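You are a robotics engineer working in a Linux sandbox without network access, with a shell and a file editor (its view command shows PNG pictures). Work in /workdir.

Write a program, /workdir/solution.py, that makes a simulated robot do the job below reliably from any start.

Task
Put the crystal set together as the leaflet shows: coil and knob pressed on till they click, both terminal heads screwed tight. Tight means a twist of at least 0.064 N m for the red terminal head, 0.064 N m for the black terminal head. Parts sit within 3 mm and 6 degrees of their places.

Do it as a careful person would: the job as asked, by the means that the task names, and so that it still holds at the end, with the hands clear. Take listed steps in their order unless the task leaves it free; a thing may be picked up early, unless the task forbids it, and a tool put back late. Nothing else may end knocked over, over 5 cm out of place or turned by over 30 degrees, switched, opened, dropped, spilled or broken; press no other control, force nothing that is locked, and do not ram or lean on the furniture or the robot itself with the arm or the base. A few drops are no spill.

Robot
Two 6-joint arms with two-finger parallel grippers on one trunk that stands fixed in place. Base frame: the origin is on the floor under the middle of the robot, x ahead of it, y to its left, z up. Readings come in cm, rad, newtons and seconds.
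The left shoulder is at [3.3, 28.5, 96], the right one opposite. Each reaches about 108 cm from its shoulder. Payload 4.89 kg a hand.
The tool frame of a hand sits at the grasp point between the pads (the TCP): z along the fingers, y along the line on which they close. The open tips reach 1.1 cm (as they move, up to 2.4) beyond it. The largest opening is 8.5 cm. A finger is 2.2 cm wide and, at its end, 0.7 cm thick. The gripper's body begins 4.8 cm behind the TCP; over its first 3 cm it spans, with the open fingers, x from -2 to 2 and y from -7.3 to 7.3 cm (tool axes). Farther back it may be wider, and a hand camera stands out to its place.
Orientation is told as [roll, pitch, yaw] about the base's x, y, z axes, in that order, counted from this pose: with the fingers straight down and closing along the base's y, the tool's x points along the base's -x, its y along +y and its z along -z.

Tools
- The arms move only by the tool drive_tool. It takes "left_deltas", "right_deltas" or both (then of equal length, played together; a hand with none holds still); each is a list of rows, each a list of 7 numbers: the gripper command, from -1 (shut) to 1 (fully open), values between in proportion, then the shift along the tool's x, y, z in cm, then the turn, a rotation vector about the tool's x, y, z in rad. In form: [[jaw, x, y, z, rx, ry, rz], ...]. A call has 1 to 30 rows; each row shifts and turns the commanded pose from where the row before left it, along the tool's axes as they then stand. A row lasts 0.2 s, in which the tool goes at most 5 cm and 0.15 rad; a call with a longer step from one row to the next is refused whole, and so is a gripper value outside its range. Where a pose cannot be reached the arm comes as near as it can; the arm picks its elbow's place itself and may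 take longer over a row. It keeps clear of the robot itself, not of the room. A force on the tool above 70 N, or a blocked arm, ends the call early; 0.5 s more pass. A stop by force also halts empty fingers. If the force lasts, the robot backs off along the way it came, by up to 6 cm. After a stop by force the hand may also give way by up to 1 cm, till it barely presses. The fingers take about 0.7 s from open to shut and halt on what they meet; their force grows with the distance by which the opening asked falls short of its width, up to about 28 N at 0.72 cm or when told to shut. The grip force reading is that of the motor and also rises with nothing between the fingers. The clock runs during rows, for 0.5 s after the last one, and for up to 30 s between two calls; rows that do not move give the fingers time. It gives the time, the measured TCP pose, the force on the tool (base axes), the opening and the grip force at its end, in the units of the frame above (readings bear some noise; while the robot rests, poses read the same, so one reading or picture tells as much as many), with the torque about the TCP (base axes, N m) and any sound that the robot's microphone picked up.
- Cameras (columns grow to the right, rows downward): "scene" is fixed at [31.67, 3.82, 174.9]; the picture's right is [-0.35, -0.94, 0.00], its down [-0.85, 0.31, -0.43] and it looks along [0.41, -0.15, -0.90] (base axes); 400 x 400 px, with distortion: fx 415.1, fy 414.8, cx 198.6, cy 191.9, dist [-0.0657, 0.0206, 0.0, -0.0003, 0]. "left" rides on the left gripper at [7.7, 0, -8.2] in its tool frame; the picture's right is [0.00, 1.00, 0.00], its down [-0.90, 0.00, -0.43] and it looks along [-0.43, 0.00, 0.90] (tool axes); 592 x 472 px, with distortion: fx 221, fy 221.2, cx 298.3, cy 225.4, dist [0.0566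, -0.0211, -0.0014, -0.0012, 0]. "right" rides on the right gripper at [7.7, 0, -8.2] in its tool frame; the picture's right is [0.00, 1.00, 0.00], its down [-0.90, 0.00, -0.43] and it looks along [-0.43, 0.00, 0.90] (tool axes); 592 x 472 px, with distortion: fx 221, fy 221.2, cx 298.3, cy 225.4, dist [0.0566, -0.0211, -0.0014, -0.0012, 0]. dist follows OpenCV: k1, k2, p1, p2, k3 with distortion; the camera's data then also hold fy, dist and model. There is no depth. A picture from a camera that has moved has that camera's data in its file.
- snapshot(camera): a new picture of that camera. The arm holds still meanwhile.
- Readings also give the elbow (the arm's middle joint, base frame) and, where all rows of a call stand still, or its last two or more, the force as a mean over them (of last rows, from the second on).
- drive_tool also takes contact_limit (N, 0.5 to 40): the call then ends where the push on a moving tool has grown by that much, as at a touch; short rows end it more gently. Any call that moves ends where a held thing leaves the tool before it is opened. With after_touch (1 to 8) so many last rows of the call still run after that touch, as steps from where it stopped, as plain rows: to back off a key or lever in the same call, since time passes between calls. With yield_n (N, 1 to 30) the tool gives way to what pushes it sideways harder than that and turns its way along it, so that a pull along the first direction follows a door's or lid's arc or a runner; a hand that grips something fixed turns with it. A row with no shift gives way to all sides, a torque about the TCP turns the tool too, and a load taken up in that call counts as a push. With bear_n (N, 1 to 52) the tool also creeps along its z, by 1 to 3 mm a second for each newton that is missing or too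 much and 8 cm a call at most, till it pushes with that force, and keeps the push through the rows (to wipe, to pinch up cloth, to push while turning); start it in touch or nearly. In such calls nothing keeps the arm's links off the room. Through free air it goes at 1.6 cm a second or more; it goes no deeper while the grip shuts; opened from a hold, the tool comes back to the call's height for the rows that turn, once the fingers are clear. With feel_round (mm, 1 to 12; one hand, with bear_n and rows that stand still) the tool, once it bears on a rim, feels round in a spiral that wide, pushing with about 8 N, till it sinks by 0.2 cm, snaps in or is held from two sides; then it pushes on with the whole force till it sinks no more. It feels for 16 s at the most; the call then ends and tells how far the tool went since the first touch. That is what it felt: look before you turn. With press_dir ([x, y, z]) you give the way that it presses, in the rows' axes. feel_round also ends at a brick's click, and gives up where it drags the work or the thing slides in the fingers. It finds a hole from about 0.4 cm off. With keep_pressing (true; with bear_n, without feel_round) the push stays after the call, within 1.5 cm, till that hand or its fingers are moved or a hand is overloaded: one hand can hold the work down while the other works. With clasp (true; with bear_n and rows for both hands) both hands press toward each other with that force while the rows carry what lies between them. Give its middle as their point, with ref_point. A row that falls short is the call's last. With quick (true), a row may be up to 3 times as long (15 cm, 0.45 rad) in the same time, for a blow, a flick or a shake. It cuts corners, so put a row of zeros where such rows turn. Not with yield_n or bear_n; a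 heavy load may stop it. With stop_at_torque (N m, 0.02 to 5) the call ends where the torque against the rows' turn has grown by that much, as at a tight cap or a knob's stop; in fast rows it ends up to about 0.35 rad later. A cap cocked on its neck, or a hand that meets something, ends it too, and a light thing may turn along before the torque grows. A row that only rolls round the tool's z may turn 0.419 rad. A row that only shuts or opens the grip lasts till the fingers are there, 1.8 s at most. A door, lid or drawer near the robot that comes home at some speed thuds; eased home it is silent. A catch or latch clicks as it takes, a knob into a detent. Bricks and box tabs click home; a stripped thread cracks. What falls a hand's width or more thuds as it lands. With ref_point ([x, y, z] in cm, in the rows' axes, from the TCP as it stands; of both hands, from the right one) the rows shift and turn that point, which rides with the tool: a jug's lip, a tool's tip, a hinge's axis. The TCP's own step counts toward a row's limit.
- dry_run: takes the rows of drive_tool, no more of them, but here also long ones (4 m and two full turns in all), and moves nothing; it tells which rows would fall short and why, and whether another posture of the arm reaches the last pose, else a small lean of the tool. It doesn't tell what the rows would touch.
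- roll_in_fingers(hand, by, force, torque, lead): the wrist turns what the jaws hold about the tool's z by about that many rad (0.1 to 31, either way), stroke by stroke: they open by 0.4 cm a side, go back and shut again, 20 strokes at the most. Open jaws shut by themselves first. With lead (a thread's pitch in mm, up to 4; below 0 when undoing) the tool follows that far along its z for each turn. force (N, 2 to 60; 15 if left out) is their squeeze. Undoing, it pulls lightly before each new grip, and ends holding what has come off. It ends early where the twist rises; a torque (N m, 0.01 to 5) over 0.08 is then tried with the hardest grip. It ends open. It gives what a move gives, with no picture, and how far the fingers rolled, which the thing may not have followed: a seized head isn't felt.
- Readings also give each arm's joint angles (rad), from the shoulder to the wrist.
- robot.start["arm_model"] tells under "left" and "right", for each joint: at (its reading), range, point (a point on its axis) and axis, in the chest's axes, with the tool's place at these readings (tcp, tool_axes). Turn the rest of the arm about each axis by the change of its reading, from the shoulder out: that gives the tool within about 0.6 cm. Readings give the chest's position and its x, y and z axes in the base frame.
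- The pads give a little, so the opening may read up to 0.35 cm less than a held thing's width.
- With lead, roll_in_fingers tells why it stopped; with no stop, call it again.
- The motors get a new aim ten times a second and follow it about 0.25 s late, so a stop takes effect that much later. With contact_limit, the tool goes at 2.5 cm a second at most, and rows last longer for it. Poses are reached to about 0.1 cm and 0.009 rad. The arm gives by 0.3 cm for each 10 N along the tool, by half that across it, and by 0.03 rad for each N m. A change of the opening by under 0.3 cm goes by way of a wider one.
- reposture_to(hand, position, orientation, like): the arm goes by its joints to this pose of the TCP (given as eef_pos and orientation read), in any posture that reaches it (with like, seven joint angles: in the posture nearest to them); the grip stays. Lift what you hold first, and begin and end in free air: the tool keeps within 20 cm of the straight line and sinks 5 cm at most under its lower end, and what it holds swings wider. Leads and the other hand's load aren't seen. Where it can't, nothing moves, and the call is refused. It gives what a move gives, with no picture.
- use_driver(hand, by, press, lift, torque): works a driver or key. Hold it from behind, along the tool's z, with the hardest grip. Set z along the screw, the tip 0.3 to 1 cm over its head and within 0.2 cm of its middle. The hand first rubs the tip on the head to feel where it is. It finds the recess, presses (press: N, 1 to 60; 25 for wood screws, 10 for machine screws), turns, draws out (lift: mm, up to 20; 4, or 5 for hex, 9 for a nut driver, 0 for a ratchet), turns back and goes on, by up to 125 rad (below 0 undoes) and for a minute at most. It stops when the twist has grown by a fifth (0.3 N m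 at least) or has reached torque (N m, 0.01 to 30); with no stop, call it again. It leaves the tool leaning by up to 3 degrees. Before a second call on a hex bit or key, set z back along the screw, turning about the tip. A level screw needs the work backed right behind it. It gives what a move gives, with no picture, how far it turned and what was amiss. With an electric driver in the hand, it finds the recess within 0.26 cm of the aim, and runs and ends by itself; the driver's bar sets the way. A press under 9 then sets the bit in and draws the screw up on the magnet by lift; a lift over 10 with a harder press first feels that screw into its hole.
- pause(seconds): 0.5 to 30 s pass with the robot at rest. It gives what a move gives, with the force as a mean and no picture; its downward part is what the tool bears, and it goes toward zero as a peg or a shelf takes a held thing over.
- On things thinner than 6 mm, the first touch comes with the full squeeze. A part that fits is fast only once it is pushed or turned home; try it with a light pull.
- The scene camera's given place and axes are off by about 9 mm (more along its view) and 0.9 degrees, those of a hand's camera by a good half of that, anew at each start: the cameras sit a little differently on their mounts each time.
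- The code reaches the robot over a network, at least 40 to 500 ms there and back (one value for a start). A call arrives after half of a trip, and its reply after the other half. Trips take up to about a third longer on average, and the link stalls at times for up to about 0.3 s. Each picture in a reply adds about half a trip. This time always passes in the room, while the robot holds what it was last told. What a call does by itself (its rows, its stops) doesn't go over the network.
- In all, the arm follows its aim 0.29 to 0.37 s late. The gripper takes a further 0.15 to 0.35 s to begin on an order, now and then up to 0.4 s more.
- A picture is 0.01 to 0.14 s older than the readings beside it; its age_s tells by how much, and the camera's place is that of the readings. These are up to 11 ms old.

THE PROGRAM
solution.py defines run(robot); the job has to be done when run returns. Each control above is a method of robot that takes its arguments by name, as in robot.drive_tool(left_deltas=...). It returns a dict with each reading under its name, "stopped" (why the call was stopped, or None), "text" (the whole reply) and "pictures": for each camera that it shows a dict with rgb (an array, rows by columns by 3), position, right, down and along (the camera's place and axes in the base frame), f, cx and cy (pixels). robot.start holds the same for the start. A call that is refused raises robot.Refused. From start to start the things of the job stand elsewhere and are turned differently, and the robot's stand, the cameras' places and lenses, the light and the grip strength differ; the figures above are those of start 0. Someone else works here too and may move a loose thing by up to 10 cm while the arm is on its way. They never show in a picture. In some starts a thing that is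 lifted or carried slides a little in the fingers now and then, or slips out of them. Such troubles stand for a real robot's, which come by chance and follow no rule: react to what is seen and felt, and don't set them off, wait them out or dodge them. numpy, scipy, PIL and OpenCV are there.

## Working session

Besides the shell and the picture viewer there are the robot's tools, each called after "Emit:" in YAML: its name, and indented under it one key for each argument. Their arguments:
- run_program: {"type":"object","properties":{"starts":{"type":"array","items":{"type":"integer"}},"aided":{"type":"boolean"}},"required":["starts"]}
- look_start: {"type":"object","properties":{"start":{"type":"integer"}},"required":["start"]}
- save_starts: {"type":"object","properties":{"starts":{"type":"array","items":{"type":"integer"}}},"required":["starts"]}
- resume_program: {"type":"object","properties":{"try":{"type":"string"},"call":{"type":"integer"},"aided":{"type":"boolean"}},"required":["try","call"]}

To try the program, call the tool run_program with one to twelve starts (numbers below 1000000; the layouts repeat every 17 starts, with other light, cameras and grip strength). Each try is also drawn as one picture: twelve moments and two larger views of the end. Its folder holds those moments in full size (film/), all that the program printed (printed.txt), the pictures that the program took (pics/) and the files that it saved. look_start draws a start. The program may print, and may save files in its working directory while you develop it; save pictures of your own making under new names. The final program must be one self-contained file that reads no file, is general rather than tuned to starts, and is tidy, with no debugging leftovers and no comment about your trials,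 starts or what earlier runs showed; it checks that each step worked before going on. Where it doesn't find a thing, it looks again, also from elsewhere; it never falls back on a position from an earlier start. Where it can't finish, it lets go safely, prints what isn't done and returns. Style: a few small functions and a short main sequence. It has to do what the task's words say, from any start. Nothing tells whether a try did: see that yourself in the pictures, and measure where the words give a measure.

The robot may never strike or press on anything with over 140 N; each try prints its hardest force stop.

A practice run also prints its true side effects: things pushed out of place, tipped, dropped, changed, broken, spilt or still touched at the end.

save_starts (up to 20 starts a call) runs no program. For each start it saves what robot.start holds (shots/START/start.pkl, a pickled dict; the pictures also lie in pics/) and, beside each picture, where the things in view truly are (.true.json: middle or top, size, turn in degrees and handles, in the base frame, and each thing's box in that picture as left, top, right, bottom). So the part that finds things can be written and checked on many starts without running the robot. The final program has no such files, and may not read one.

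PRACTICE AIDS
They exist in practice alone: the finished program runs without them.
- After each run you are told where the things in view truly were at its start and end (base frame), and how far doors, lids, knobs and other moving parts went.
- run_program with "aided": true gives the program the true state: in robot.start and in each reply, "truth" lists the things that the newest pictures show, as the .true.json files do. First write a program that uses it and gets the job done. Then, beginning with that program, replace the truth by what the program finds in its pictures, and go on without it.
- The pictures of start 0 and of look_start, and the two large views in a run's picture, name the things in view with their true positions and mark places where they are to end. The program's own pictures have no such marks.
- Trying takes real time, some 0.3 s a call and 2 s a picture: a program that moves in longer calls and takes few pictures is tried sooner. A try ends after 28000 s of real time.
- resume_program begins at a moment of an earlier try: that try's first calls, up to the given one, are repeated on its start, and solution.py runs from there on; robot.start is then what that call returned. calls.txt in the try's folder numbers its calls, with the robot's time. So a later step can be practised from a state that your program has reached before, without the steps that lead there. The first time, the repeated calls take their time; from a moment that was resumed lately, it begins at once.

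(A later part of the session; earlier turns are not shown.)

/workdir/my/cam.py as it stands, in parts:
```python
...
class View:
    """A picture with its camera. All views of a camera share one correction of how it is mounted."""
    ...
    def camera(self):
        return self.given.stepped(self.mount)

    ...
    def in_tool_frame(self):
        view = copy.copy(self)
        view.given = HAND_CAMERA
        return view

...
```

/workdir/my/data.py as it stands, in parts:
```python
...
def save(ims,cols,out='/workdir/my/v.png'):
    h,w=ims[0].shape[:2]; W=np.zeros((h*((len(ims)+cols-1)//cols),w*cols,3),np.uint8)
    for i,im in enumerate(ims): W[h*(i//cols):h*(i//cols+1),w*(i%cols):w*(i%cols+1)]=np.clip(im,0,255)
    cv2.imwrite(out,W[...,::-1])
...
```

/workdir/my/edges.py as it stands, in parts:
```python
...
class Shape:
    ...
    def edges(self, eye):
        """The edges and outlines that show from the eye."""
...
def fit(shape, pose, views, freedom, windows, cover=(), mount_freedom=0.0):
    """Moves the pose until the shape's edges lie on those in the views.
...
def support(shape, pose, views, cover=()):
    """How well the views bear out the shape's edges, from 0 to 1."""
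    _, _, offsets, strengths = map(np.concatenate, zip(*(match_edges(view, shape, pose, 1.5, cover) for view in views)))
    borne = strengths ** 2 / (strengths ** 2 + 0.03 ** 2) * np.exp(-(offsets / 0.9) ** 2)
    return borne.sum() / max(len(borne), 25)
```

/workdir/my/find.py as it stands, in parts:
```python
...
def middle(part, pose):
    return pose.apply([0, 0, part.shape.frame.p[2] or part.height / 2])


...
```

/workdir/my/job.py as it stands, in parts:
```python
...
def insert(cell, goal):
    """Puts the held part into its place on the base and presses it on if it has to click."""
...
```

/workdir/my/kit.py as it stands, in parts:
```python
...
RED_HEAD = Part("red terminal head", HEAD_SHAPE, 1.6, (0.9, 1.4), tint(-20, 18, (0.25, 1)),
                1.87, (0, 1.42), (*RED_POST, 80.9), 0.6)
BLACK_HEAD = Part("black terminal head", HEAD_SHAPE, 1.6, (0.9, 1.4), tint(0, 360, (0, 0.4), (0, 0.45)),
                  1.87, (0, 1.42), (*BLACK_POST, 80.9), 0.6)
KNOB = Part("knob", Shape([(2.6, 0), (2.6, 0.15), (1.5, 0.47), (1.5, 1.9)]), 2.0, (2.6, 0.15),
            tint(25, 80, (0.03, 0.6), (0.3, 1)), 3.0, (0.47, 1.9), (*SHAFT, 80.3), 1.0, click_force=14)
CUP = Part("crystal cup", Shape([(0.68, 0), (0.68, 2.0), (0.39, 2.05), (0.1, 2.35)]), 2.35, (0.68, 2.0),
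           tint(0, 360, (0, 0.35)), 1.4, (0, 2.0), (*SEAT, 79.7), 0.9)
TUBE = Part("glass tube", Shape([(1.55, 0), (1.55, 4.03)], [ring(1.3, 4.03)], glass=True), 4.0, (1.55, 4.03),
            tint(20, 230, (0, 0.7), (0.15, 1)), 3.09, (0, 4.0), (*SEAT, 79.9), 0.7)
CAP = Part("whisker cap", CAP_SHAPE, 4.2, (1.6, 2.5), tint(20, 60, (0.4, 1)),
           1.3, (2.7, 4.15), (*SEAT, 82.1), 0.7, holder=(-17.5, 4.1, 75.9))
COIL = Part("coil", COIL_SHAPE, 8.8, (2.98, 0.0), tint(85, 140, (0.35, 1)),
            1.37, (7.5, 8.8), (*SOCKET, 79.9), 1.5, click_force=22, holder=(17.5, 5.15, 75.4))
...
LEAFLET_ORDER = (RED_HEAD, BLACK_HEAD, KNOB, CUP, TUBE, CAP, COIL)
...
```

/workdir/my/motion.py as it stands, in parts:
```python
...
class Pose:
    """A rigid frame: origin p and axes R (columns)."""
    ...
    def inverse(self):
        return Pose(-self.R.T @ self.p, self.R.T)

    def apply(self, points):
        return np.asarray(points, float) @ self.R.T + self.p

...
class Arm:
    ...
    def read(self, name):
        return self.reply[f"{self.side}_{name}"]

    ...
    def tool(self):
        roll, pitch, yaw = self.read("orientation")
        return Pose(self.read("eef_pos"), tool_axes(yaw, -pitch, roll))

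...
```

```bash
cd /workdir; ls runs/017_start8; cat runs/017_start8/printed.txt | tail -30; cat my/mock.py my/t2.py my/data.py
```

```text
calls.txt
film
film.png
log.txt
pics
printed.txt
rec.pkl
solution.py
The crystal set is put together.
time 838.5 calls 379 cpu 185
import sys,os; sys.path.insert(0,'/workdir/my'); import data
os.makedirs('/tmp/mock',exist_ok=True); os.chdir('/tmp/mock')
exec(open('/workdir/solution.py').read())
i=int(sys.argv[1]); d=data.loadc(i,View,Pose); T=d['truth']
pic=dict(d['log'][1]['pic']); pic['rgb']=d['log'][1]['rgb']; del pic['png']
class Mock:
    class Refused(Exception): pass
    def __init__(s):
        s.p={'left':Pose([52,18,109],tool_axes(0)),'right':Pose([62,-21,103],tool_axes(0))}; s.g={'left':8.5,'right':8.5}; s.t=0; s.tq=0; s.roll=0
        s.start=dict(s.reply(),pictures={'scene':pic})
    def reply(s,stopped=None,text=''):
        r=dict(time_s=s.t,stopped=stopped,text=text)
        for h,p in s.p.items():
            y,l,ro=tool_angles(p.R); r.update({h+'_eef_pos':p.p.tolist(),h+'_orientation':[ro,-l,y],h+'_force':[0,0,0],h+'_wrist_torque':[0,0,s.tq],h+'_finger_gap':s.g[h],h+'_grasp_force':0})
        return r
    def snapshot(s,camera): return dict(pictures={camera:pic})
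    def drive_tool(s,**k):
        h=[a[:-7] for a in k if 'deltas' in a][0]; rows=np.array(k[h+'_deltas']); assert 0<len(rows)<=30; st=None
        for r in rows:
            assert np.linalg.norm(r[1:4])<=5 and (np.linalg.norm(r[4:])<=.15 or (not r[1:6].any() and abs(r[6])<.419)),r
            s.p[h]=s.p[h].stepped(r[1:]); s.t+=.2
            assert posture(h,s.p[h]).length<81.5 and abs(posture(h,s.p[h]).wrist_angle)<3.0,posture(h,s.p[h])
            if 'stop_at_torque' in k:
                s.roll+=np.linalg.norm(r[4:])
                if s.roll>38: st='torque'; s.tq=.2; s.roll=0; break
        s.t+=.8
        g=(rows[-1,0]+1)*4.25
        s.g[h]=max(g,s.w) if g<s.g[h] else g
        return s.reply(st,'heard: snap' if k.get('bear_n',0)>10 else '')
    w=0
M=Mock()
def fake_survey(c):
    c.board=d['board']; c.base=d['base']['right']
    for n,p in _NAMES.items():
        t=T[n]
        if p not in c.fitted: c.loose[p]=resting(p,np.array(t['centre']),t['foot_top_z'][0],turn('z',math.radians(t['yaw']))@turn('x',math.radians(t['tilt'])))
survey=fake_survey
find_board=lambda v:d['board']
fit=lambda sh,pose,*a,**k:pose
support=lambda *a:.8
colour_share=lambda *a:1
fit_base=lambda b,v,*a:(.8,b,v[0].mount)
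def standing_pose(part,*a): return .8,_S['cell'].loose[part]
_p=pick
def pick(c,part,m): M.w=m.grip.width; _p(c,part,m)
run(M)
exec(open('my/t_plan.py').read().split('for i in sorted')[0])
def setup(i):
    d=data.loadc(i,View,Pose); c=Cell(R); c.board=d['board']; c.base=d['base']['right']
    for n,p in N.items():
        t=d['truth'][n]; c.loose[p]=Pose([*t['centre'][:2],t['foot_top_z'][0]],turn('z',math.radians(t['yaw'])))
    return d,c
if __name__=='__main__':
  d,c=setup(38)
  for p,q in c.loose.items(): print(p.name,q.p,c.board.inverse().apply(q.p).round(1))
  print(c.base.p,c.base.yaw,c.board.inverse().apply(c.base.p))
  B=c.blocks(BLACK_HEAD)
  for side in SHOULDER:
    for g in grips(BLACK_HEAD):
        r=[(clearances(side,c.loose[BLACK_HEAD].turned(t)@g.tool,3.07,B)) for t in TURNS if reaches(side,(c.loose[BLACK_HEAD].turned(t)@g.tool).shifted(UP*HOVER))]
        if r: b=max(r,key=np.min); print(side,tool_angles(g.tool.R).round(1),len(r),b.min().round(2),b.argmin())
  d,c=setup(48)
  for h in HEADS:
    pose=Pose(c.home(h,True).p); print(pose.p,c.board.inverse().apply(pose.p))
    for side,lean in product(SHOULDER,LEANS[:5]):
        grip = next(grip for grip in grips(h) if np.allclose(grip.tool.R, tool_axes(0, lean)))
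        s=''
        for a in np.arange(-np.pi,np.pi,np.pi/24):
            t=pose.turned(a)@grip.tool; cl=clearances(side,t,3.07,c.blocks(h))
            s+='.' if not reaches(side,t) else '#' if cl.min()>.4 else chr(97+cl.argmin())
        print(side[0],lean,s)
import pickle,glob,re,sys,time
import numpy as np, cv2
def dirs():
    D={}
    for f in sorted(glob.glob('/workdir/runs/01[2-4]_start*/data.pkl')): D[int(re.search(r'start(\d+)',f).group(1))]=f
    return D
def load(i,View):
    d=pickle.load(open(dirs()[i],'rb')); mounts={c:np.zeros(6) for c in('left','right','scene')}
    for e in d['log']:
        p=dict(e['pic']); p['rgb']=cv2.imdecode(np.frombuffer(p.pop('png'),np.uint8),1)
        e['view']=View(p,mounts[e['cam']],None if e['cam']=='scene' else 8.5); e['rgb']=p['rgb']
    d['mounts']=mounts; d['truth']=d['log'][-1]['truth']
    return d
def save(ims,cols,out='/workdir/my/v.png'):
    h,w=ims[0].shape[:2]; W=np.zeros((h*((len(ims)+cols-1)//cols),w*cols,3),np.uint8)
    for i,im in enumerate(ims): W[h*(i//cols):h*(i//cols+1),w*(i%cols):w*(i%cols+1)]=np.clip(im,0,255)
    cv2.imwrite(out,W[...,::-1])
def loadc(i,View,Pose):
    d=load(i,View); C=pickle.load(open('/workdir/my/cal.pkl','rb'))[i]
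    for c in('left','right'): d['mounts'][c][:]=C['mounts'][c]
    d['base']={c:Pose(*b) for c,b in C['base'].items()}; d['board']=Pose(*C['board'])
    d['V']=lambda c,*tags:[e['view'] for e in d['log'] if c in(e['cam'],None) and e['tag'] in tags]
    return d
def overlay(v,pts,centre,s,size=400):
    u=v.project(np.array(centre,float)); k=size/s
    M=np.array([[k,0,size/2-k*u[0]],[0,k,size/2-k*u[1]]])
    im=cv2.warpAffine(v.image,M,(size,size),flags=cv2.INTER_CUBIC)
    for p in (v.project(pts) if len(pts) else []): cv2.circle(im,tuple(int(round(a)) for a in M@[*p,1]),1,(255,0,255),-1)
    return im
```

View /workdir/my/leaf.png

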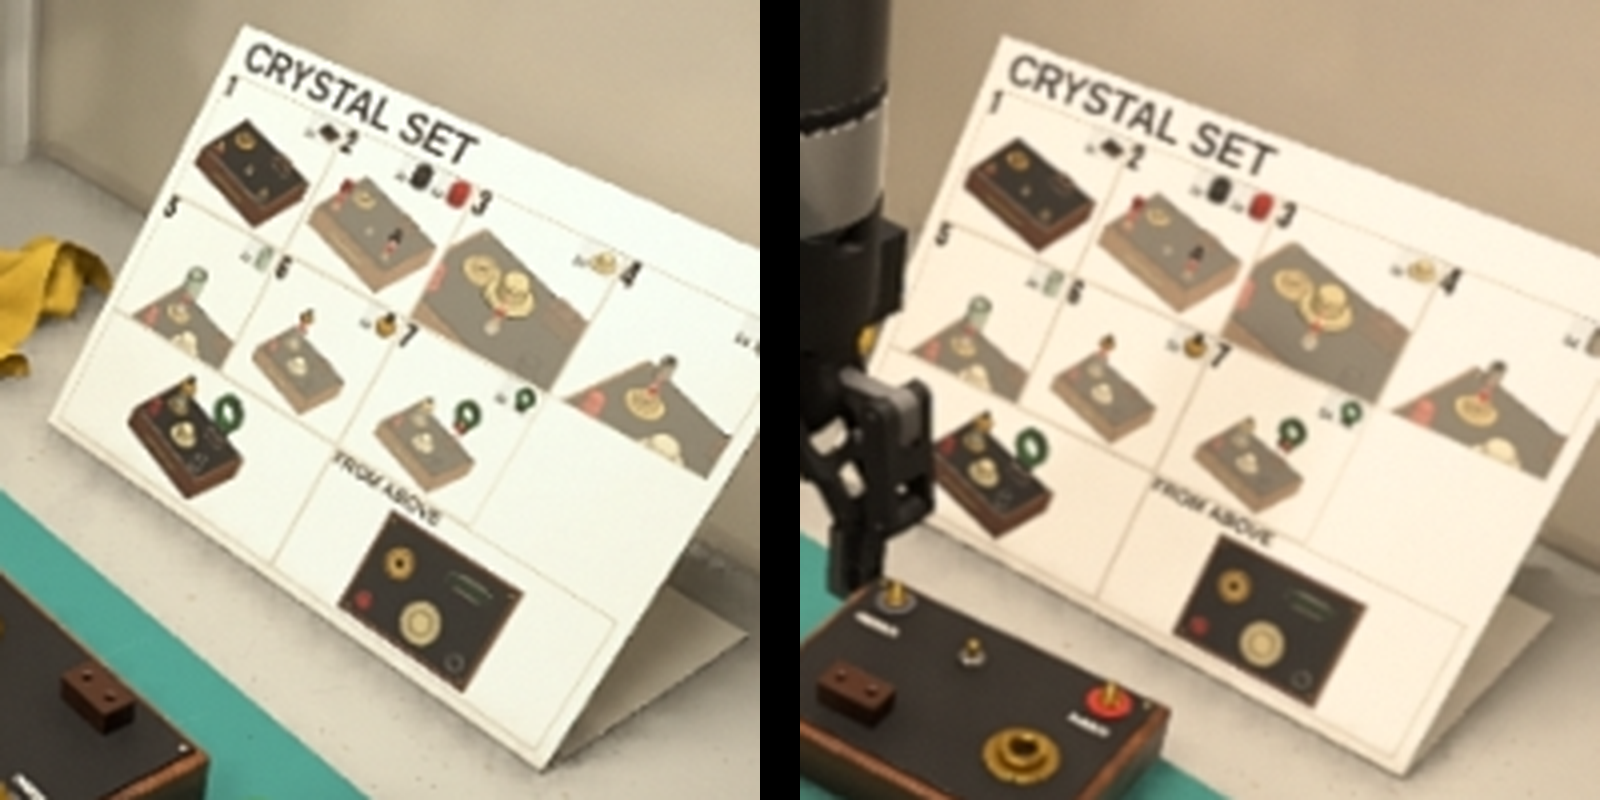

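View /workdir/runs/017_start8/film.png

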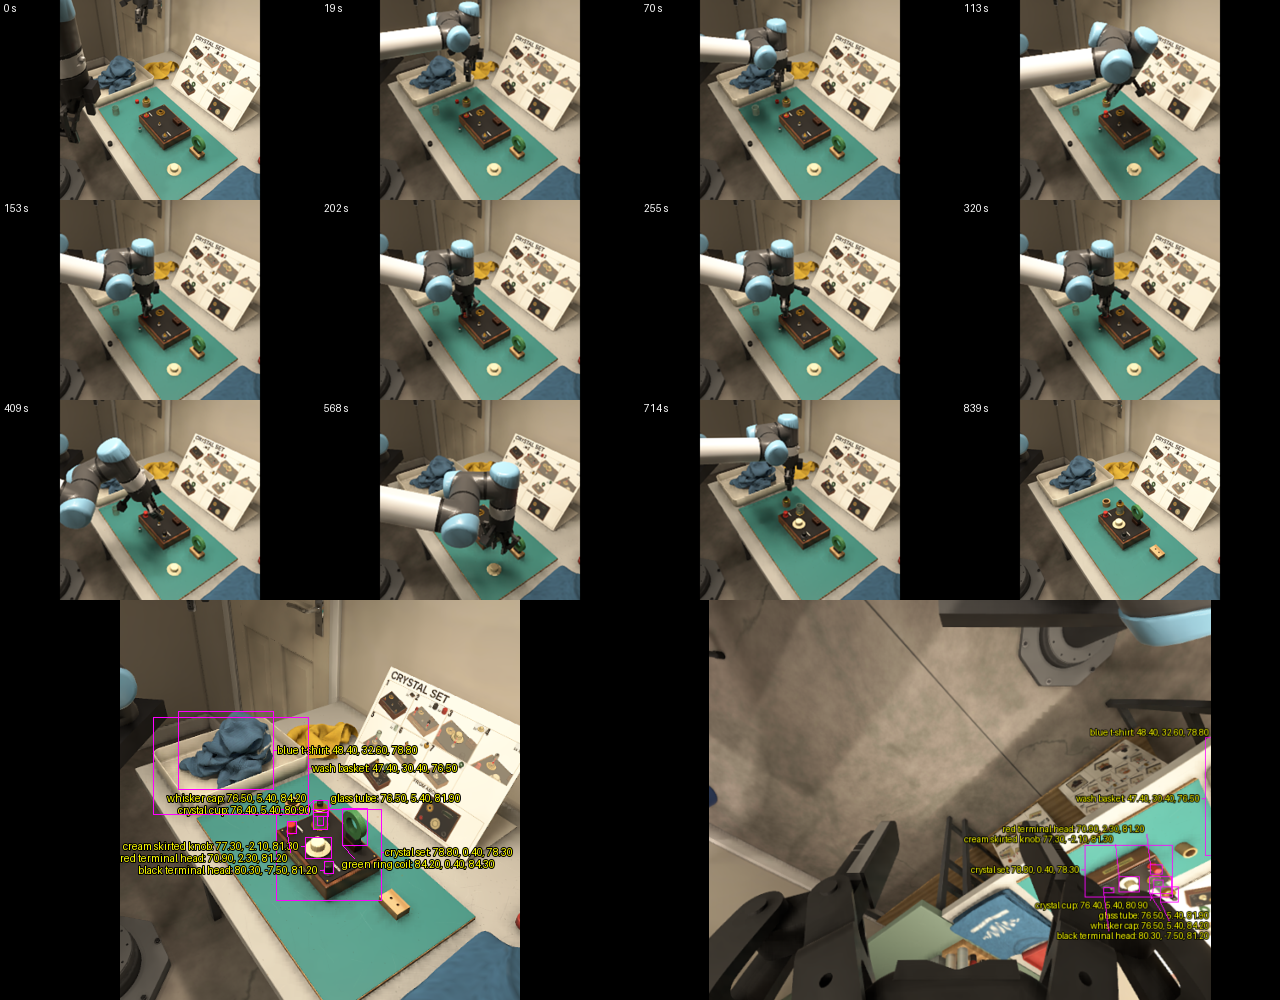

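```bash
cd /workdir; cat > my/rec.py <<'EOF'
"""load(run) -> list of recorded views (dev)."""
import pickle,sys,os,re,math,time
sys.path.insert(0,'/workdir/my'); import data
import numpy as np, cv2
src=''.join(open('/workdir/my/'+f+'.py').read() for f in 'motion cam edges kit find room plan cell job'.split())
exec(src)
N={'red terminal head': RED_HEAD, 'black terminal head': BLACK_HEAD, 'cream skirted knob': KNOB, 'crystal cup': CUP,'glass tube': TUBE, 'whisker cap': CAP, 'green ring coil': COIL}
P={p.name:p for p in LEAFLET_ORDER}
def load(run):
    R=pickle.load(open(f'/workdir/runs/{run}/rec.pkl','rb'))
    for e in R:
        p=dict(e['pic']); p['rgb']=cv2.imdecode(np.frombuffer(p.pop('png'),np.uint8),1)
        e['rgb']=p['rgb']; e['view']=View(p,e['mount'].copy(),None if e['cam']=='scene' else e['gap'])
        e['T']={(N[t['name']].name if t['name'] in N else t['name']):t for t in (e['truth'] or [])}
        e['B']=e['base'] and Pose(*e['base']); e['PL']={P[n]:Pose(*q) for n,q in e['places'].items()}
    return R
def ls(R):
    for i,e in enumerate(R): print(i,e['t'],e['cam'][0],e['where'],e['held'] or '')
crop=data.overlay; save=data.save
EOF
python3 - <<'EOF'
exec(open('/workdir/my/rec.py').read())
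ims=[]
for run in('017_start8','017_start5'):
    R=load(run)
    k=0
    for i,e in enumerate(R):
        if e['where'].startswith('snapshot<pick') and e['held']:
            part=P[e['held']]; v=e['view']; pose=v.tool@Pose(*e['grip']).inverse()
            pv=R[i-1]['view']
            ims.append(crop(pv,[],middle(part,pose),130,200)); ims.append(crop(v,[],middle(part,pose),130,200))
    print(run,len(ims))
save(ims[:32],8)
EOF
```

```text
017_start8 16
017_start5 32
```

View /workdir/my/v.png

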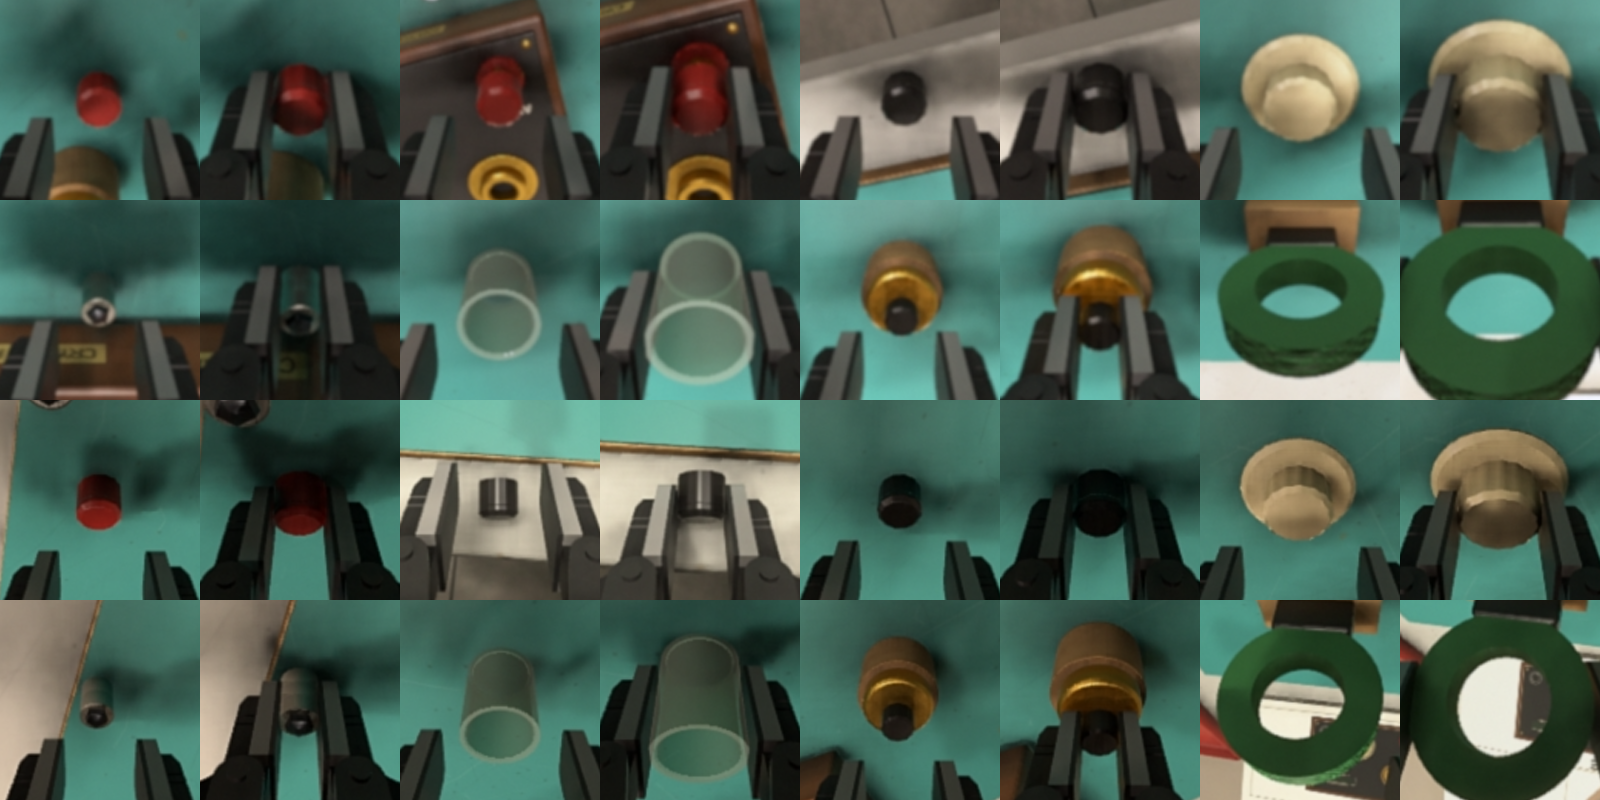

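```bash
cd /workdir; for r in 017_start8 017_start5; do my/lg $r | grep  "lower\|press\|refit\|>> examine\|>> plan\|TROUBLE" | grep -v "^$" | sed -e 's/<advance<put_on//' -e 's/<advance//' -e 's/T \[[^]]*\] //' -e "s/{'contact_limit': /cl/" | cut -c1-230 | awk '!($0 ~ />> plan/ && seen[$4$5$6$7$8]++)' | head -64; done
```

```text
  37.1 >> plan red head right cost 3.52 grip 2.46 w 1.87 [0.00 0.00 0.00] [0.00 0.00 2.62] goal [71.21 2.30 80.90] tilt 0.0
  73.8 >> examine red head mid [63.50 15.43 75.90] foot z 75.10 tilt 0 yaw -46 TRUE [63.5, 15.4, 75.9] yaw -113.0 tilt 0 z [75.1, 76.7] (t=73.8) home [71.21 2.30 81.70]
  87.5 >> refit_base [79.20 0.47] -46.4 TRUE [79.1, 0.4, 78.3] yaw -46.0 tilt 0 z [75.1, 81.5] (t=87.5)
  89.8 #35 r lower<insert 4 cl8.0} [71.42 2.62 84.32] [-0.00 0.00 0.51] F [-0.7 0.9 -0.4] gap 1.89 23.9
  91.9 #36 r lower<insert 7 cl6.0} [71.37 2.31 83.89] [-0.00 0.00 0.51] F [-1.3 -0.1 0.0] gap 1.89 24.5 STOP row 7 the force on the tool changed by as much as was asked
  99.5 #37 r press<lower<insert 2 {'bear_n': 8.0, 'press_dir': '', 'feel_round': 3.0} [71.19 2.11 83.43] [0.00 -0.01 0.49] F [-0.7 -2.0 1.1] gap 1.89 24.2 the right tool went since the first touch: [-0.13, -0.21, -0.04] STOP row 2
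  99.5 >> lower red head off [-0.17 -0.26 -0.05]
 102.6 >> plan red head right cost 2.94 grip 2.46 w 1.87 [0.00 0.00 0.00] [0.00 0.00 2.62] goal [71.33 2.36 80.90] tilt 0.0
 122.5 >> examine red head mid [71.10 2.13 81.70] foot z 80.90 tilt 0 yaw -46 TRUE [71.1, 2.0, 81.7] yaw -79.0 tilt 0 z [80.9, 82.5] (t=122.5) home [71.33 2.36 81.70]
 122.5 >> plan red head right cost 2.96 grip 2.46 w 1.87 [0.00 0.00 0.00] [0.00 0.00 2.62] goal [71.33 2.36 80.90] tilt 0.0
 142.6 >> refit_base [78.99 0.37] -45.4 TRUE [78.9, 0.3, 78.3] yaw -45.0 tilt 0 z [75.1, 81.5] (t=142.6)
 144.8 #59 r lower<insert 4 cl8.0} [71.07 2.19 84.55] [0.00 0.00 0.52] F [-0.1 1.5 -0.6] gap 1.86 23.4
 147.2 #60 r lower<insert 8 cl6.0} [71.03 2.05 83.97] [0.00 0.00 0.52] F [-0.3 -0.3 1.2] gap 1.86 24.1 STOP row 8 the force on the tool changed by as much as was asked
 153.0 #61 r press<lower<insert 2 {'bear_n': 8.0, 'press_dir': '', 'feel_round': 3.0} [71.01 2.04 83.47] [-0.00 0.01 0.51] F [-0.2 -0.1 1.8] gap 1.86 23.8 the right tool went since the first touch: [-0.03, 0.0, -0.48] STOP row 2 i
 153.0 >> lower red head off [-0.02 -0.06 -0.01]
 156.6 >> plan red head right cost 2.95 grip 2.46 w 1.87 [0.00 0.00 0.00] [0.00 0.00 2.62] goal [71.08 2.12 80.90] tilt 0.0
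 176.7 >> examine red head mid [71.00 2.09 81.70] foot z 80.90 tilt 0 yaw -46 TRUE [71.0, 2.0, 81.7] yaw -77.0 tilt 0 z [80.9, 82.5] (t=176.7) home [71.08 2.12 81.70]
 190.2 >> refit_base [78.98 0.38] -45.6 TRUE [78.9, 0.3, 78.3] yaw -45.0 tilt 0 z [75.1, 81.5] (t=190.2)
 329.7 >> plan red head right cost 3.38 grip 2.46 w 1.87 [0.00 0.00 0.00] [0.00 0.00 2.62] goal [71.08 2.16 80.40] tilt 0.0
 353.7 >> examine red head mid [71.03 2.21 81.20] foot z 80.40 tilt 0 yaw -46 TRUE [71.0, 2.1, 81.2] yaw -81.0 tilt 0 z [80.4, 82.1] (t=353.7) home [71.08 2.16 81.20]
 353.7 >> plan black head right cost 3.38 grip 2.46 w 1.87 [0.00 0.00 0.00] [0.00 0.00 2.62] goal [80.59 -7.56 80.90] tilt 0.0
 370.1 >> examine black head mid [59.11 -10.88 74.80] foot z 74.00 tilt 0 yaw -46 TRUE [59.0, -11.0, 74.8] yaw 80.0 tilt 0 z [74.0, 75.6] (t=370.1) home [80.59 -7.56 81.70]
 370.1 >> plan black head right cost 3.39 grip 2.46 w 1.87 [0.00 0.00 0.00] [0.00 0.00 2.62] goal [80.59 -7.56 80.90] tilt 0.0
 383.1 >> refit_base [78.86 0.46] -45.6 TRUE [78.9, 0.4, 78.3] yaw -45.0 tilt 0 z [75.1, 81.5] (t=383.1)
 385.3 #176 r lower<insert 4 cl8.0} [80.58 -7.25 84.61] [0.00 -0.00 0.24] F [0.2 -0.7 0.1] gap 1.88 23.7
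 387.5 #177 r lower<insert 9 cl6.0} [80.61 -7.36 84.06] [0.00 -0.00 0.24] F [0.1 -0.5 0.1] gap 1.88 23.3 STOP row 8 the force on the tool changed by as much as was asked
 390.7 #178 r press<lower<insert 2 {'bear_n': 8.0, 'press_dir': '', 'feel_round': 3.0} [80.74 -7.46 83.49] [-0.00 -0.00 0.24] F [0.4 -0.8 0.9] gap 1.88 24.3 the right tool went since the first touch: [0.05, -0.07, -0.51] STOP row 
 390.7 >> lower black head off [0.20 -0.01 -0.03]
 394.1 >> plan black head right cost 2.94 grip 2.46 w 1.87 [0.00 0.00 0.00] [0.00 0.00 2.62] goal [80.47 -7.47 80.90] tilt 0.0
 413.8 >> examine black head mid [80.52 -7.43 81.70] foot z 80.90 tilt 0 yaw -46 TRUE [80.5, -7.5, 81.7] yaw 64.0 tilt 0 z [80.9, 82.5] (t=413.8) home [80.47 -7.47 81.70]
 427.1 >> refit_base [78.83 0.48] -45.8 TRUE [78.9, 0.4, 78.3] yaw -45.0 tilt 0 z [75.1, 81.5] (t=427.1)
 530.1 >> plan black head right cost 3.37 grip 2.46 w 1.87 [0.00 0.00 0.00] [0.00 0.00 2.62] goal [80.42 -7.46 80.40] tilt 0.0
 552.7 >> examine black head mid [80.42 -7.41 81.20] foot z 80.40 tilt 0 yaw -46 TRUE [80.4, -7.5, 81.2] yaw 64.0 tilt 0 z [80.4, 82.1] (t=552.7) home [80.42 -7.46 81.20]
 552.7 >> plan knob right cost 2.88 grip 2.44 w 3.0 [0.00 0.00 0.00] [0.00 0.00 3.03] goal [77.38 -2.04 80.30] tilt 0.0
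 567.8 >> examine knob mid [85.79 -18.37 76.10] foot z 75.10 tilt 0 yaw -46 TRUE [85.8, -18.4, 76.1] yaw -91.0 tilt 0 z [75.1, 77.1] (t=567.8) home [77.38 -2.04 81.30]
 581.3 >> refit_base [78.78 0.50] -45.7 TRUE [78.8, 0.4, 78.3] yaw -46.0 tilt 0 z [75.1, 81.5] (t=581.3)
 583.3 #264 r lower<insert 3 cl8.0} [77.26 -2.15 84.72] [-0.01 0.00 0.52] F [0.0 -0.6 -0.2] gap 2.95 24.0
 586.2 #265 r lower<insert 11 cl6.0} [77.29 -2.09 83.48] [-0.01 -0.00 0.52] F [3.1 0.7 1.7] gap 2.95 24.1
 586.2 >> lower knob off [0.05 -0.03 0.12]
 589.0 #266 r press<press_home<insert 10 {'bear_n': 14.0, 'press_dir': ''} [77.31 -2.10 83.35] [-0.01 -0.01 0.52] F [0.0 -1.3 14.2] gap 2.95 23.6 heard: snap
 591.4 #267 r press<press_home<insert 8 {'bear_n': 2.0, 'press_dir': ''} [77.31 -2.10 83.35] [-0.01 -0.00 0.52] F [3.0 1.4 1.0] gap 2.95 24.2
 591.4 >> press_home knob clicks 1 foot 80.29
 594.3 >> plan knob right cost 2.80 grip 2.44 w 3.0 [0.00 0.00 0.00] [0.00 0.00 3.03] goal [77.33 -2.03 80.30] tilt 0.0
 600.6 >> examine knob mid [77.34 -2.03 81.30] foot z 80.30 tilt 0 yaw -46 TRUE [77.3, -2.1, 81.3] yaw -75.0 tilt 0 z [80.3, 82.3] (t=600.6) home [77.33 -2.03 81.30]
 600.6 >> plan crystal cup right cost 4.78 grip 2.50 w 1.4 [0.00 0.20 0.00] [-0.87 0.00 3.10] goal [76.44 5.48 79.70] tilt 0.0
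 611.0 >> examine crystal cup mid [69.52 -2.70 76.27] foot z 75.10 tilt 0 yaw -46 TRUE [69.5, -2.7, 76.3] yaw -178.0 tilt 0 z [75.1, 77.4] (t=611.0) home [76.44 5.48 80.87]
 624.4 >> refit_base [78.81 0.46] -45.8 TRUE [78.8, 0.4, 78.3] yaw -46.0 tilt 0 z [75.1, 81.5] (t=624.4)
 626.5 #287 r lower<insert 4 cl8.0} [75.94 5.04 84.07] [0.00 -0.19 0.51] F [-0.2 -0.7 -0.8] gap 1.38 24.3
 629.1 #288 r lower<insert 10 cl6.0} [75.83 5.09 83.10] [0.00 -0.19 0.51] F [0.4 -1.1 2.8] gap 1.38 23.5 STOP row 10 the force on the tool changed by as much as was asked
 629.1 >> lower crystal cup off [0.02 0.03 0.27]
 631.5 #289 r press<insert 8 {'bear_n': 5.0, 'press_dir': ''} [75.83 5.08 83.10] [0.00 -0.20 0.51] F [0.2 -0.9 4.5] gap 1.38 24.2
 635.1 >> plan crystal cup right cost 5.15 grip 3.33 w 1.4 [0.00 0.00 0.00] [0.00 0.00 3.53] goal [76.47 5.44 79.70] tilt 0.0
 643.5 >> examine crystal cup mid [76.47 5.48 80.87] foot z 79.70 tilt 0 yaw -46 TRUE [76.4, 5.4, 80.9] yaw 169.0 tilt 0 z [79.7, 82.0] (t=643.5) home [76.47 5.44 80.87]
 643.5 >> plan glass tube right cost 1.52 grip 1.20 w 3.09 [0.00 0.00 0.00] [0.00 0.00 3.85] goal [76.47 5.44 79.90] tilt 0.0
 652.9 >> examine glass tube mid [56.02 6.10 77.10] foot z 75.10 tilt 0 yaw -46 TRUE [56.0, 6.0, 77.1] yaw 21.0 tilt 0 z [75.1, 79.1] (t=652.9) home [76.47 5.44 81.90]
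 668.4 >> refit_base [78.82 0.49] -45.9 TRUE [78.8, 0.4, 78.3] yaw -46.0 tilt 0 z [75.1, 81.5] (t=668.4)
 670.5 #309 r lower<insert 4 cl8.0} [76.49 5.37 84.79] [-0.01 0.00 1.03] F [0.0 -0.5 0.8] gap 3.1 23.5
 673.1 #310 r lower<insert 9 cl6.0} [76.44 5.40 83.72] [-0.00 0.00 1.03] F [-0.6 -0.3 2.2] gap 3.1 23.9
 673.1 >> lower glass tube off [-0.03 -0.06 -0.00]
 676.0 >> plan glass tube right cost 1.73 grip 1.20 w 3.09 [0.00 0.00 0.00] [0.00 0.00 3.85] goal [76.49 5.47 79.90] tilt 0.0
 699.0 >> examine glass tube mid [76.47 5.42 81.90] foot z 79.90 tilt 0 yaw -46 TRUE [76.4, 5.3, 81.9] yaw 51.0 tilt 0 z [79.9, 83.9] (t=699.0) home [76.49 5.47 81.90]
 699.0 >> plan whisker cap right cost 2.65 grip 2.40 w 1.3 [0.00 0.00 0.00] [0.00 0.00 5.33] goal [76.49 5.47 82.10] tilt 0.0
 717.7 >> examine whisker cap mid [68.38 14.43 78.00] foot z 75.90 tilt 0 yaw -46 TRUE [68.3, 14.4, 78.0] yaw -46.0 tilt 0 z [75.9, 80.1] (t=717.7) home [76.49 5.47 84.20]
 730.4 >> refit_base [78.80 0.48] -45.9 TRUE [78.8, 0.4, 78.3] yaw -46.0 tilt 0 z [75.1, 81.5] (t=730.4)
  36.5 >> plan red head left cost 5.86 grip 2.98 w 1.87 [0.00 0.40 0.00] [-0.44 0.00 2.86] goal [97.56 6.13 80.90] tilt 0.0
  97.9 >> examine red head mid [81.69 -9.82 75.90] foot z 75.10 tilt 0 yaw -45 TRUE [81.7, -9.9, 75.9] yaw -60.0 tilt 0 z [75.1, 76.7] (t=97.9) home [97.61 6.21 81.70]
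  97.9 >> plan red head left cost 4.87 grip 2.98 w 1.87 [0.00 0.40 0.00] [-0.44 0.00 2.86] goal [97.61 6.21 80.90] tilt 0.0
 111.6 >> refit_base [90.68 10.60] 114.9 TRUE [90.8, 10.5, 78.3] yaw 115.0 tilt 0 z [75.1, 81.5] (t=111.6)
 113.8 #42 l lower<insert 4 cl8.0} [96.91 6.42 85.01] [0.00 -0.40 -0.35] F [0.1 0.7 0.9] gap 1.87 29.0
 116.4 #43 l lower<insert 9 cl6.0} [97.01 6.28 83.83] [0.00 -0.40 -0.35] F [1.0 -0.5 -2.1] gap 1.87 29.1
 116.4 >> lower red head off [-0.09 -0.15 -0.03]
 119.5 >> plan red head left cost 4.56 grip 3.22 w 1.87 [0.00 0.55 0.00] [-0.80 0.00 2.84] goal [97.53 6.28 80.90] tilt 0.0
 126.0 >> examine red head mid [97.53 6.19 81.70] foot z 80.90 tilt 0 yaw -45 TRUE [97.6, 6.1, 81.7] yaw -50.0 tilt 0 z [80.9, 82.5] (t=126.0) home [97.53 6.28 81.70]
 129.4 >> refit_base [90.63 10.58] 114.6 TRUE [90.7, 10.4, 78.3] yaw 115.0 tilt 0 z [75.1, 81.5] (t=129.4)
 423.7 >> plan red head left cost 4.99 grip 3.22 w 1.87 [0.00 0.55 0.00] [-0.80 0.00 2.84] goal [97.46 6.23 80.40] tilt 0.0
 430.3 >> examine red head mid [97.40 6.23 81.20] foot z 80.40 tilt 0 yaw -45 TRUE [97.4, 6.2, 81.2] yaw -51.0 tilt 0 z [80.4, 82.1] (t=430.3) home [97.46 6.23 81.20]
 430.3 >> plan black head left cost 5.83 grip 3.22 w 1.87 [0.00 0.55 0.00] [-0.80 0.00 2.84] goal [91.80 18.59 80.90] tilt 0.0
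 454.5 >> examine black head mid [81.68 -18.02 74.91] foot z 74.91 tilt 90 yaw -42 TRUE [81.7, -18.1, 74.9] yaw 139.0 tilt 90 z [73.8, 76.0] (t=454.5) home [91.80 18.59 81.70]
 454.5 >> plan black head right cost 10.57 grip 5.87 w 1.87 [0.00 0.70 0.00] [-1.56 0.00 2.76] goal [83.82 -10.26 75.10] tilt 0.0
 490.4 #217 r lower<set_down 4 cl8.0} [82.30 -10.69 78.16] [-0.00 -0.70 0.26] F [0.5 -0.2 0.2] gap 1.86 28.8
 492.0 #218 r lower<set_down 4 cl6.0} [82.40 -10.70 78.02] [-0.00 -0.71 0.27] F [0.7 -1.0 4.8] gap 1.86 28.7
 492.0 >> lower black head off [0.09 -0.04 0.17]
 495.1 >> plan black head left cost 5.18 grip 2.70 w 1.87 [0.00 0.20 0.00] [0.06 0.00 2.79] goal [91.80 18.59 80.90] tilt 0.0
 510.3 >> examine black head mid [83.87 -10.24 75.90] foot z 75.10 tilt 0 yaw -45 TRUE [83.9, -10.3, 75.9] yaw -85.0 tilt 0 z [75.1, 76.7] (t=510.3) home [91.80 18.59 81.70]
 510.3 >> plan black head left cost 4.18 grip 2.70 w 1.87 [0.00 0.20 0.00] [0.06 0.00 2.79] goal [91.80 18.59 80.90] tilt 0.0
 523.7 >> refit_base [90.55 10.65] 114.2 TRUE [90.6, 10.5, 78.3] yaw 114.0 tilt 0 z [75.1, 81.5] (t=523.7)
 525.9 #235 l lower<insert 4 cl8.0} [91.95 18.73 84.75] [0.00 -0.20 -0.09] F [-0.3 0.2 0.7] gap 1.86 28.6
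 528.4 #236 l lower<insert 8 cl6.0} [91.87 18.66 84.12] [-0.00 -0.20 -0.09] F [0.3 -1.7 0.6] gap 1.86 29.4 STOP row 8 the force on the tool changed by as much as was asked
 535.5 #237 l press<lower<insert 2 {'bear_n': 8.0, 'press_dir': '', 'feel_round': 3.0} [91.67 18.60 83.64] [0.01 -0.21 -0.09] F [-3.2 -1.6 0.7] gap 1.86 28.7 the left tool went since the first touch: [-0.13, 0.0, -0.01] STOP row 2
 535.5 >> lower black head off [-0.17 -0.04 -0.04]
 538.6 >> plan black head left cost 3.31 grip 2.70 w 1.87 [0.00 0.20 0.00] [0.06 0.00 2.79] goal [91.78 18.66 80.90] tilt 0.0
 545.3 >> examine black head mid [91.73 18.68 81.70] foot z 80.90 tilt 0 yaw -45 TRUE [91.7, 18.6, 81.7] yaw -59.0 tilt 0 z [80.9, 82.5] (t=545.3) home [91.78 18.66 81.70]
 547.8 >> refit_base [90.51 10.69] 114.1 TRUE [90.6, 10.6, 78.3] yaw 115.0 tilt 0 z [75.1, 81.5] (t=547.8)
 661.4 >> plan black head left cost 3.76 grip 2.70 w 1.87 [0.00 0.20 0.00] [0.06 0.00 2.79] goal [91.75 18.69 80.40] tilt 0.0
 667.6 >> examine black head mid [91.76 18.74 81.20] foot z 80.40 tilt 0 yaw -45 TRUE [91.8, 18.7, 81.2] yaw -60.0 tilt 0 z [80.4, 82.1] (t=667.6) home [91.75 18.69 81.20]
 667.6 >> plan knob left cost 3.21 grip 2.68 w 3.0 [0.00 0.20 0.00] [0.07 0.00 3.20] goal [92.74 12.56 80.30] tilt 0.0
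 676.3 >> examine knob mid [77.37 2.85 76.10] foot z 75.10 tilt 0 yaw -45 TRUE [77.4, 2.8, 76.1] yaw 17.0 tilt 0 z [75.1, 77.1] (t=676.3) home [92.74 12.56 81.30]
 689.4 >> refit_base [90.51 10.75] 114.3 TRUE [90.6, 10.6, 78.3] yaw 115.0 tilt 0 z [75.1, 81.5] (t=689.4)
 691.6 #319 l lower<insert 3 cl8.0} [92.92 12.39 84.91] [0.00 -0.20 -0.36] F [0.0 -0.6 -0.6] gap 2.99 28.3
 693.8 #320 l lower<insert 11 cl6.0} [92.91 12.48 84.48] [0.00 -0.20 -0.36] F [-3.1 0.7 1.3] gap 2.99 28.7 STOP row 8 the force on the tool changed by as much as was asked
 697.2 #321 l press<lower<insert 2 {'bear_n': 8.0, 'press_dir': '', 'feel_round': 3.0} [92.75 12.55 83.56] [0.00 -0.21 -0.36] F [0.7 0.3 0.7] gap 2.99 28.6 the left tool went since the first touch: [-0.17, 0.05, -0.91] heard: snap
 697.2 >> lower knob off [-0.05 -0.05 0.02]
 700.0 #322 l press<press_home<insert 10 {'bear_n': 14.0, 'press_dir': ''} [92.74 12.55 83.56] [0.00 -0.21 -0.36] F [-3.4 1.2 13.7] gap 2.99 28.5
 702.5 #323 l press<press_home<insert 8 {'bear_n': 2.0, 'press_dir': ''} [92.75 12.54 83.56] [0.00 -0.21 -0.36] F [0.5 -0.4 -0.1] gap 2.99 29.0
 702.5 >> press_home knob clicks 1 foot 80.32
 705.6 >> plan knob left cost 3.10 grip 2.68 w 3.0 [0.00 0.20 0.00] [0.07 0.00 3.20] goal [92.74 12.63 80.30] tilt 0.0
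 712.0 >> examine knob mid [92.77 12.63 81.30] foot z 80.30 tilt 0 yaw -45 TRUE [92.8, 12.5, 81.3] yaw 11.0 tilt 0 z [80.3, 82.3] (t=712.0) home [92.74 12.63 81.30]
 712.0 >> plan crystal cup left cost 4.43 grip 2.16 w 1.4 [0.00 0.20 0.00] [0.06 0.00 3.10] goal [91.02 5.27 79.70] tilt 0.0
 722.9 >> examine crystal cup mid [75.90 -7.95 76.27] foot z 75.10 tilt 0 yaw -45 TRUE [75.9, -8.0, 76.3] yaw 130.0 tilt 0 z [75.1, 77.4] (t=722.9) home [91.02 5.27 80.87]
 737.8 >> refit_base [90.50 10.74] 114.4 TRUE [90.6, 10.6, 78.3] yaw 115.0 tilt 0 z [75.1, 81.5] (t=737.8)
 740.0 #343 l lower<insert 3 cl8.0} [91.00 5.12 84.05] [-0.00 -0.20 -0.36] F [-1.1 0.0 -0.9] gap 1.4 28.8
 742.7 #344 l lower<insert 10 cl6.0} [91.02 5.18 83.20] [-0.00 -0.20 -0.36] F [0.3 0.0 1.5] gap 1.4 28.5 STOP row 10 the force on the tool changed by as much as was asked
 742.7 >> lower crystal cup off [-0.03 -0.07 0.43]
 745.2 #345 l press<insert 8 {'bear_n': 5.0, 'press_dir': ''} [91.02 5.18 83.20] [0.00 -0.20 -0.36] F [-1.3 0.2 6.2] gap 1.4 29.0
 748.7 >> plan crystal cup left cost 5.73 grip 2.16 w 1.4 [0.00 0.20 0.00] [0.06 0.00 3.10] goal [91.01 5.26 79.70] tilt 0.0
 756.1 >> examine crystal cup mid [91.00 5.23 80.87] foot z 79.70 tilt 0 yaw -45 TRUE [91.1, 5.2, 80.9] yaw 140.0 tilt 0 z [79.7, 82.0] (t=756.1) home [91.01 5.26 80.87]
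 756.1 >> plan glass tube left cost 1.72 grip 1.12 w 3.09 [0.00 0.20 0.00] [-0.47 0.00 3.62] goal [91.01 5.26 79.90] tilt 0.0
 766.7 >> examine glass tube mid [69.67 10.29 77.10] foot z 75.10 tilt 0 yaw -45 TRUE [69.7, 10.2, 77.1] yaw -35.0 tilt 0 z [75.1, 79.1] (t=766.7) home [91.01 5.26 81.90]
 782.2 >> refit_base [90.50 10.73] 114.4 TRUE [90.6, 10.6, 78.3] yaw 115.0 tilt 0 z [75.1, 81.5] (t=782.2)
 784.4 #365 l lower<insert 4 cl8.0} [90.44 5.42 84.76] [0.00 -0.20 -0.36] F [0.1 0.1 -1.0] gap 3.07 29.7
 787.3 #366 l lower<insert 10 cl6.0} [90.55 5.40 83.52] [0.00 -0.20 -0.36] F [-0.6 0.9 1.4] gap 3.07 29.5
 787.3 >> lower glass tube off [0.05 -0.04 0.00]
 790.4 >> plan glass tube left cost 1.95 grip 1.36 w 3.09 [0.00 0.20 0.00] [-0.86 0.00 4.02] goal [91.01 5.25 79.90] tilt 0.0
 798.2 >> examine glass tube mid [91.11 5.28 81.90] foot z 79.90 tilt 0 yaw -45 TRUE [91.2, 5.2, 81.9] yaw -41.0 tilt 0 z [79.9, 83.9] (t=798.2) home [91.01 5.25 81.90]
 798.2 >> plan whisker cap left cost 3.37 grip 2.63 w 1.3 [0.00 0.20 0.00] [0.06 0.00 5.50] goal [91.01 5.25 82.10] tilt 0.0
 807.0 >> examine whisker cap mid [75.20 20.31 78.00] foot z 75.90 tilt 0 yaw -45 TRUE [75.2, 20.2, 78.0] yaw -45.0 tilt 0 z [75.9, 80.1] (t=807.0) home [91.01 5.25 84.20]
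 820.1 >> refit_base [90.55 10.72] 114.3 TRUE [90.6, 10.6, 78.3] yaw 115.0 tilt 0 z [75.1, 81.5] (t=820.1)
 822.4 #386 l lower<insert 4 cl8.0} [91.17 5.19 88.73] [0.00 -0.20 -0.36] F [0.5 -0.3 -1.2] gap 1.4 29.0
```

```bash
cd /workdir; cat > my/t6.py <<'EOF'
exec(open('/workdir/my/rec.py').read())
f=lambda v,n=2:'['+' '.join(f'{x:5.{n}f}' for x in v)+']'
ims=[]
for run in sys.argv[1:]:
    R=load(run)
    for i,e in enumerate(R):
        if e['held'] and e['where'].startswith(('snapshot<insert','snapshot<pick')):
            part=P[e['held']]; v=[e['view'].in_tool_frame()]; ex=Pose(*e['grip']).inverse()
            s0=support(part.shape,ex,v)
            q=fit(part.shape,ex,v,np.array([.3,0.02,.3,0.01,.15,0.01]),(5,4,3,2,1.5,1.5)); s1=support(part.shape,q,v)
            print(run[-6:],i,e['where'][9:13],part.name[:6],f'{s0:.2f} {s1:.2f}',f(middle(part,q)-middle(part,ex)),f(Rotation.from_matrix(q.R@ex.R.T).as_rotvec()))
            if 'insert' in e['where']:
                pts=part.shape.edges(q.inverse().apply(v[0].camera.p))[0]
                ims.append(crop(v[0],q.apply(pts),middle(part,ex),130,260))
save(ims[:18],6)
EOF
python3 my/t6.py 017_start8 017_start5
```

```text
start8 13 pick red te 0.70 0.71 [-0.00 -0.00 -0.00] [-0.00  0.01  0.00]
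start8 14 inse red te 0.60 0.70 [ 0.04 -0.00 -0.03] [-0.00  0.04  0.00]
start8 21 pick red te 0.27 0.48 [ 0.05 -0.00 -0.00] [-0.00  0.04  0.00]
start8 22 inse red te 0.39 0.44 [ 0.03 -0.00 -0.01] [-0.00  0.03  0.00]
start8 37 pick black  0.45 0.76 [ 0.03 -0.00  0.05] [-0.00  0.02  0.00]
start8 38 inse black  0.37 0.64 [ 0.03 -0.00  0.05] [-0.00  0.03  0.00]
start8 53 pick knob 0.55 0.69 [ 0.07 -0.00 -0.04] [-0.00  0.01  0.00]
start8 54 inse knob 0.36 0.67 [ 0.13 -0.00 -0.13] [-0.00  0.02  0.00]
start8 60 pick crysta 0.28 0.47 [ 0.02 -0.00 -0.12] [-0.00 -0.08  0.00]
start8 61 inse crysta 0.44 0.47 [ 0.04 -0.00 -0.03] [-0.00 -0.03  0.00]
start8 67 pick glass  0.46 0.64 [ 0.08 -0.00 -0.03] [-0.00  0.00  0.00]
start8 68 inse glass  0.48 0.65 [ 0.11 -0.00 -0.08] [-0.00  0.00  0.00]
start8 77 pick whiske 0.46 0.52 [-0.03  0.00  0.06] [ 0.00  0.03 -0.00]
start8 78 inse whiske 0.42 0.60 [ 0.01  0.01  0.01] [ 0.00  0.06 -0.00]
start8 87 pick coil 0.39 0.76 [ 0.02 -0.01 -0.05] [-0.00  0.03 -0.00]
start8 88 inse coil 0.41 0.67 [ 0.02 -0.01 -0.05] [-0.00  0.02  0.00]
start5 16 pick red te 0.10 0.84 [-0.10 -0.00 -0.09] [-0.00  0.01  0.00]
start5 17 inse red te 0.06 0.80 [-0.15 -0.00 -0.04] [-0.00  0.01  0.00]
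start5 29 pick black  0.09 0.77 [ 0.07  0.00  0.04] [ 0.00 -0.00 -0.00]
start5 33 pick black  0.16 0.71 [-0.10 -0.00 -0.08] [-0.00 -0.00  0.00]
start5 34 inse black  0.20 0.83 [-0.14 -0.00 -0.04] [-0.00  0.01  0.00]
start5 43 pick knob 0.42 0.67 [-0.07 -0.01  0.02] [-0.00 -0.00  0.00]
start5 44 inse knob 0.48 0.65 [-0.03 -0.01 -0.02] [-0.00  0.00  0.00]
start5 50 pick crysta 0.13 0.38 [-0.10 -0.00 -0.04] [ 0.00  0.01 -0.00]
start5 51 inse crysta 0.22 0.42 [-0.12 -0.00 -0.03] [-0.00 -0.00  0.00]
start5 57 pick glass  0.32 0.53 [-0.04 -0.01 -0.02] [-0.00  0.00  0.00]
start5 58 inse glass  0.39 0.64 [-0.04 -0.01 -0.04] [-0.00 -0.01  0.00]
start5 64 pick whiske 0.30 0.61 [-0.08 -0.00  0.03] [-0.00  0.02  0.00]
start5 65 inse whiske 0.33 0.57 [-0.08  0.00  0.05] [ 0.00  0.02 -0.00]
start5 71 pick coil 0.57 0.63 [-0.02  0.02  0.00] [ 0.00  0.00 -0.00]
start5 72 inse coil 0.55 0.58 [-0.03  0.01  0.01] [ 0.00  0.01 -0.00]
```

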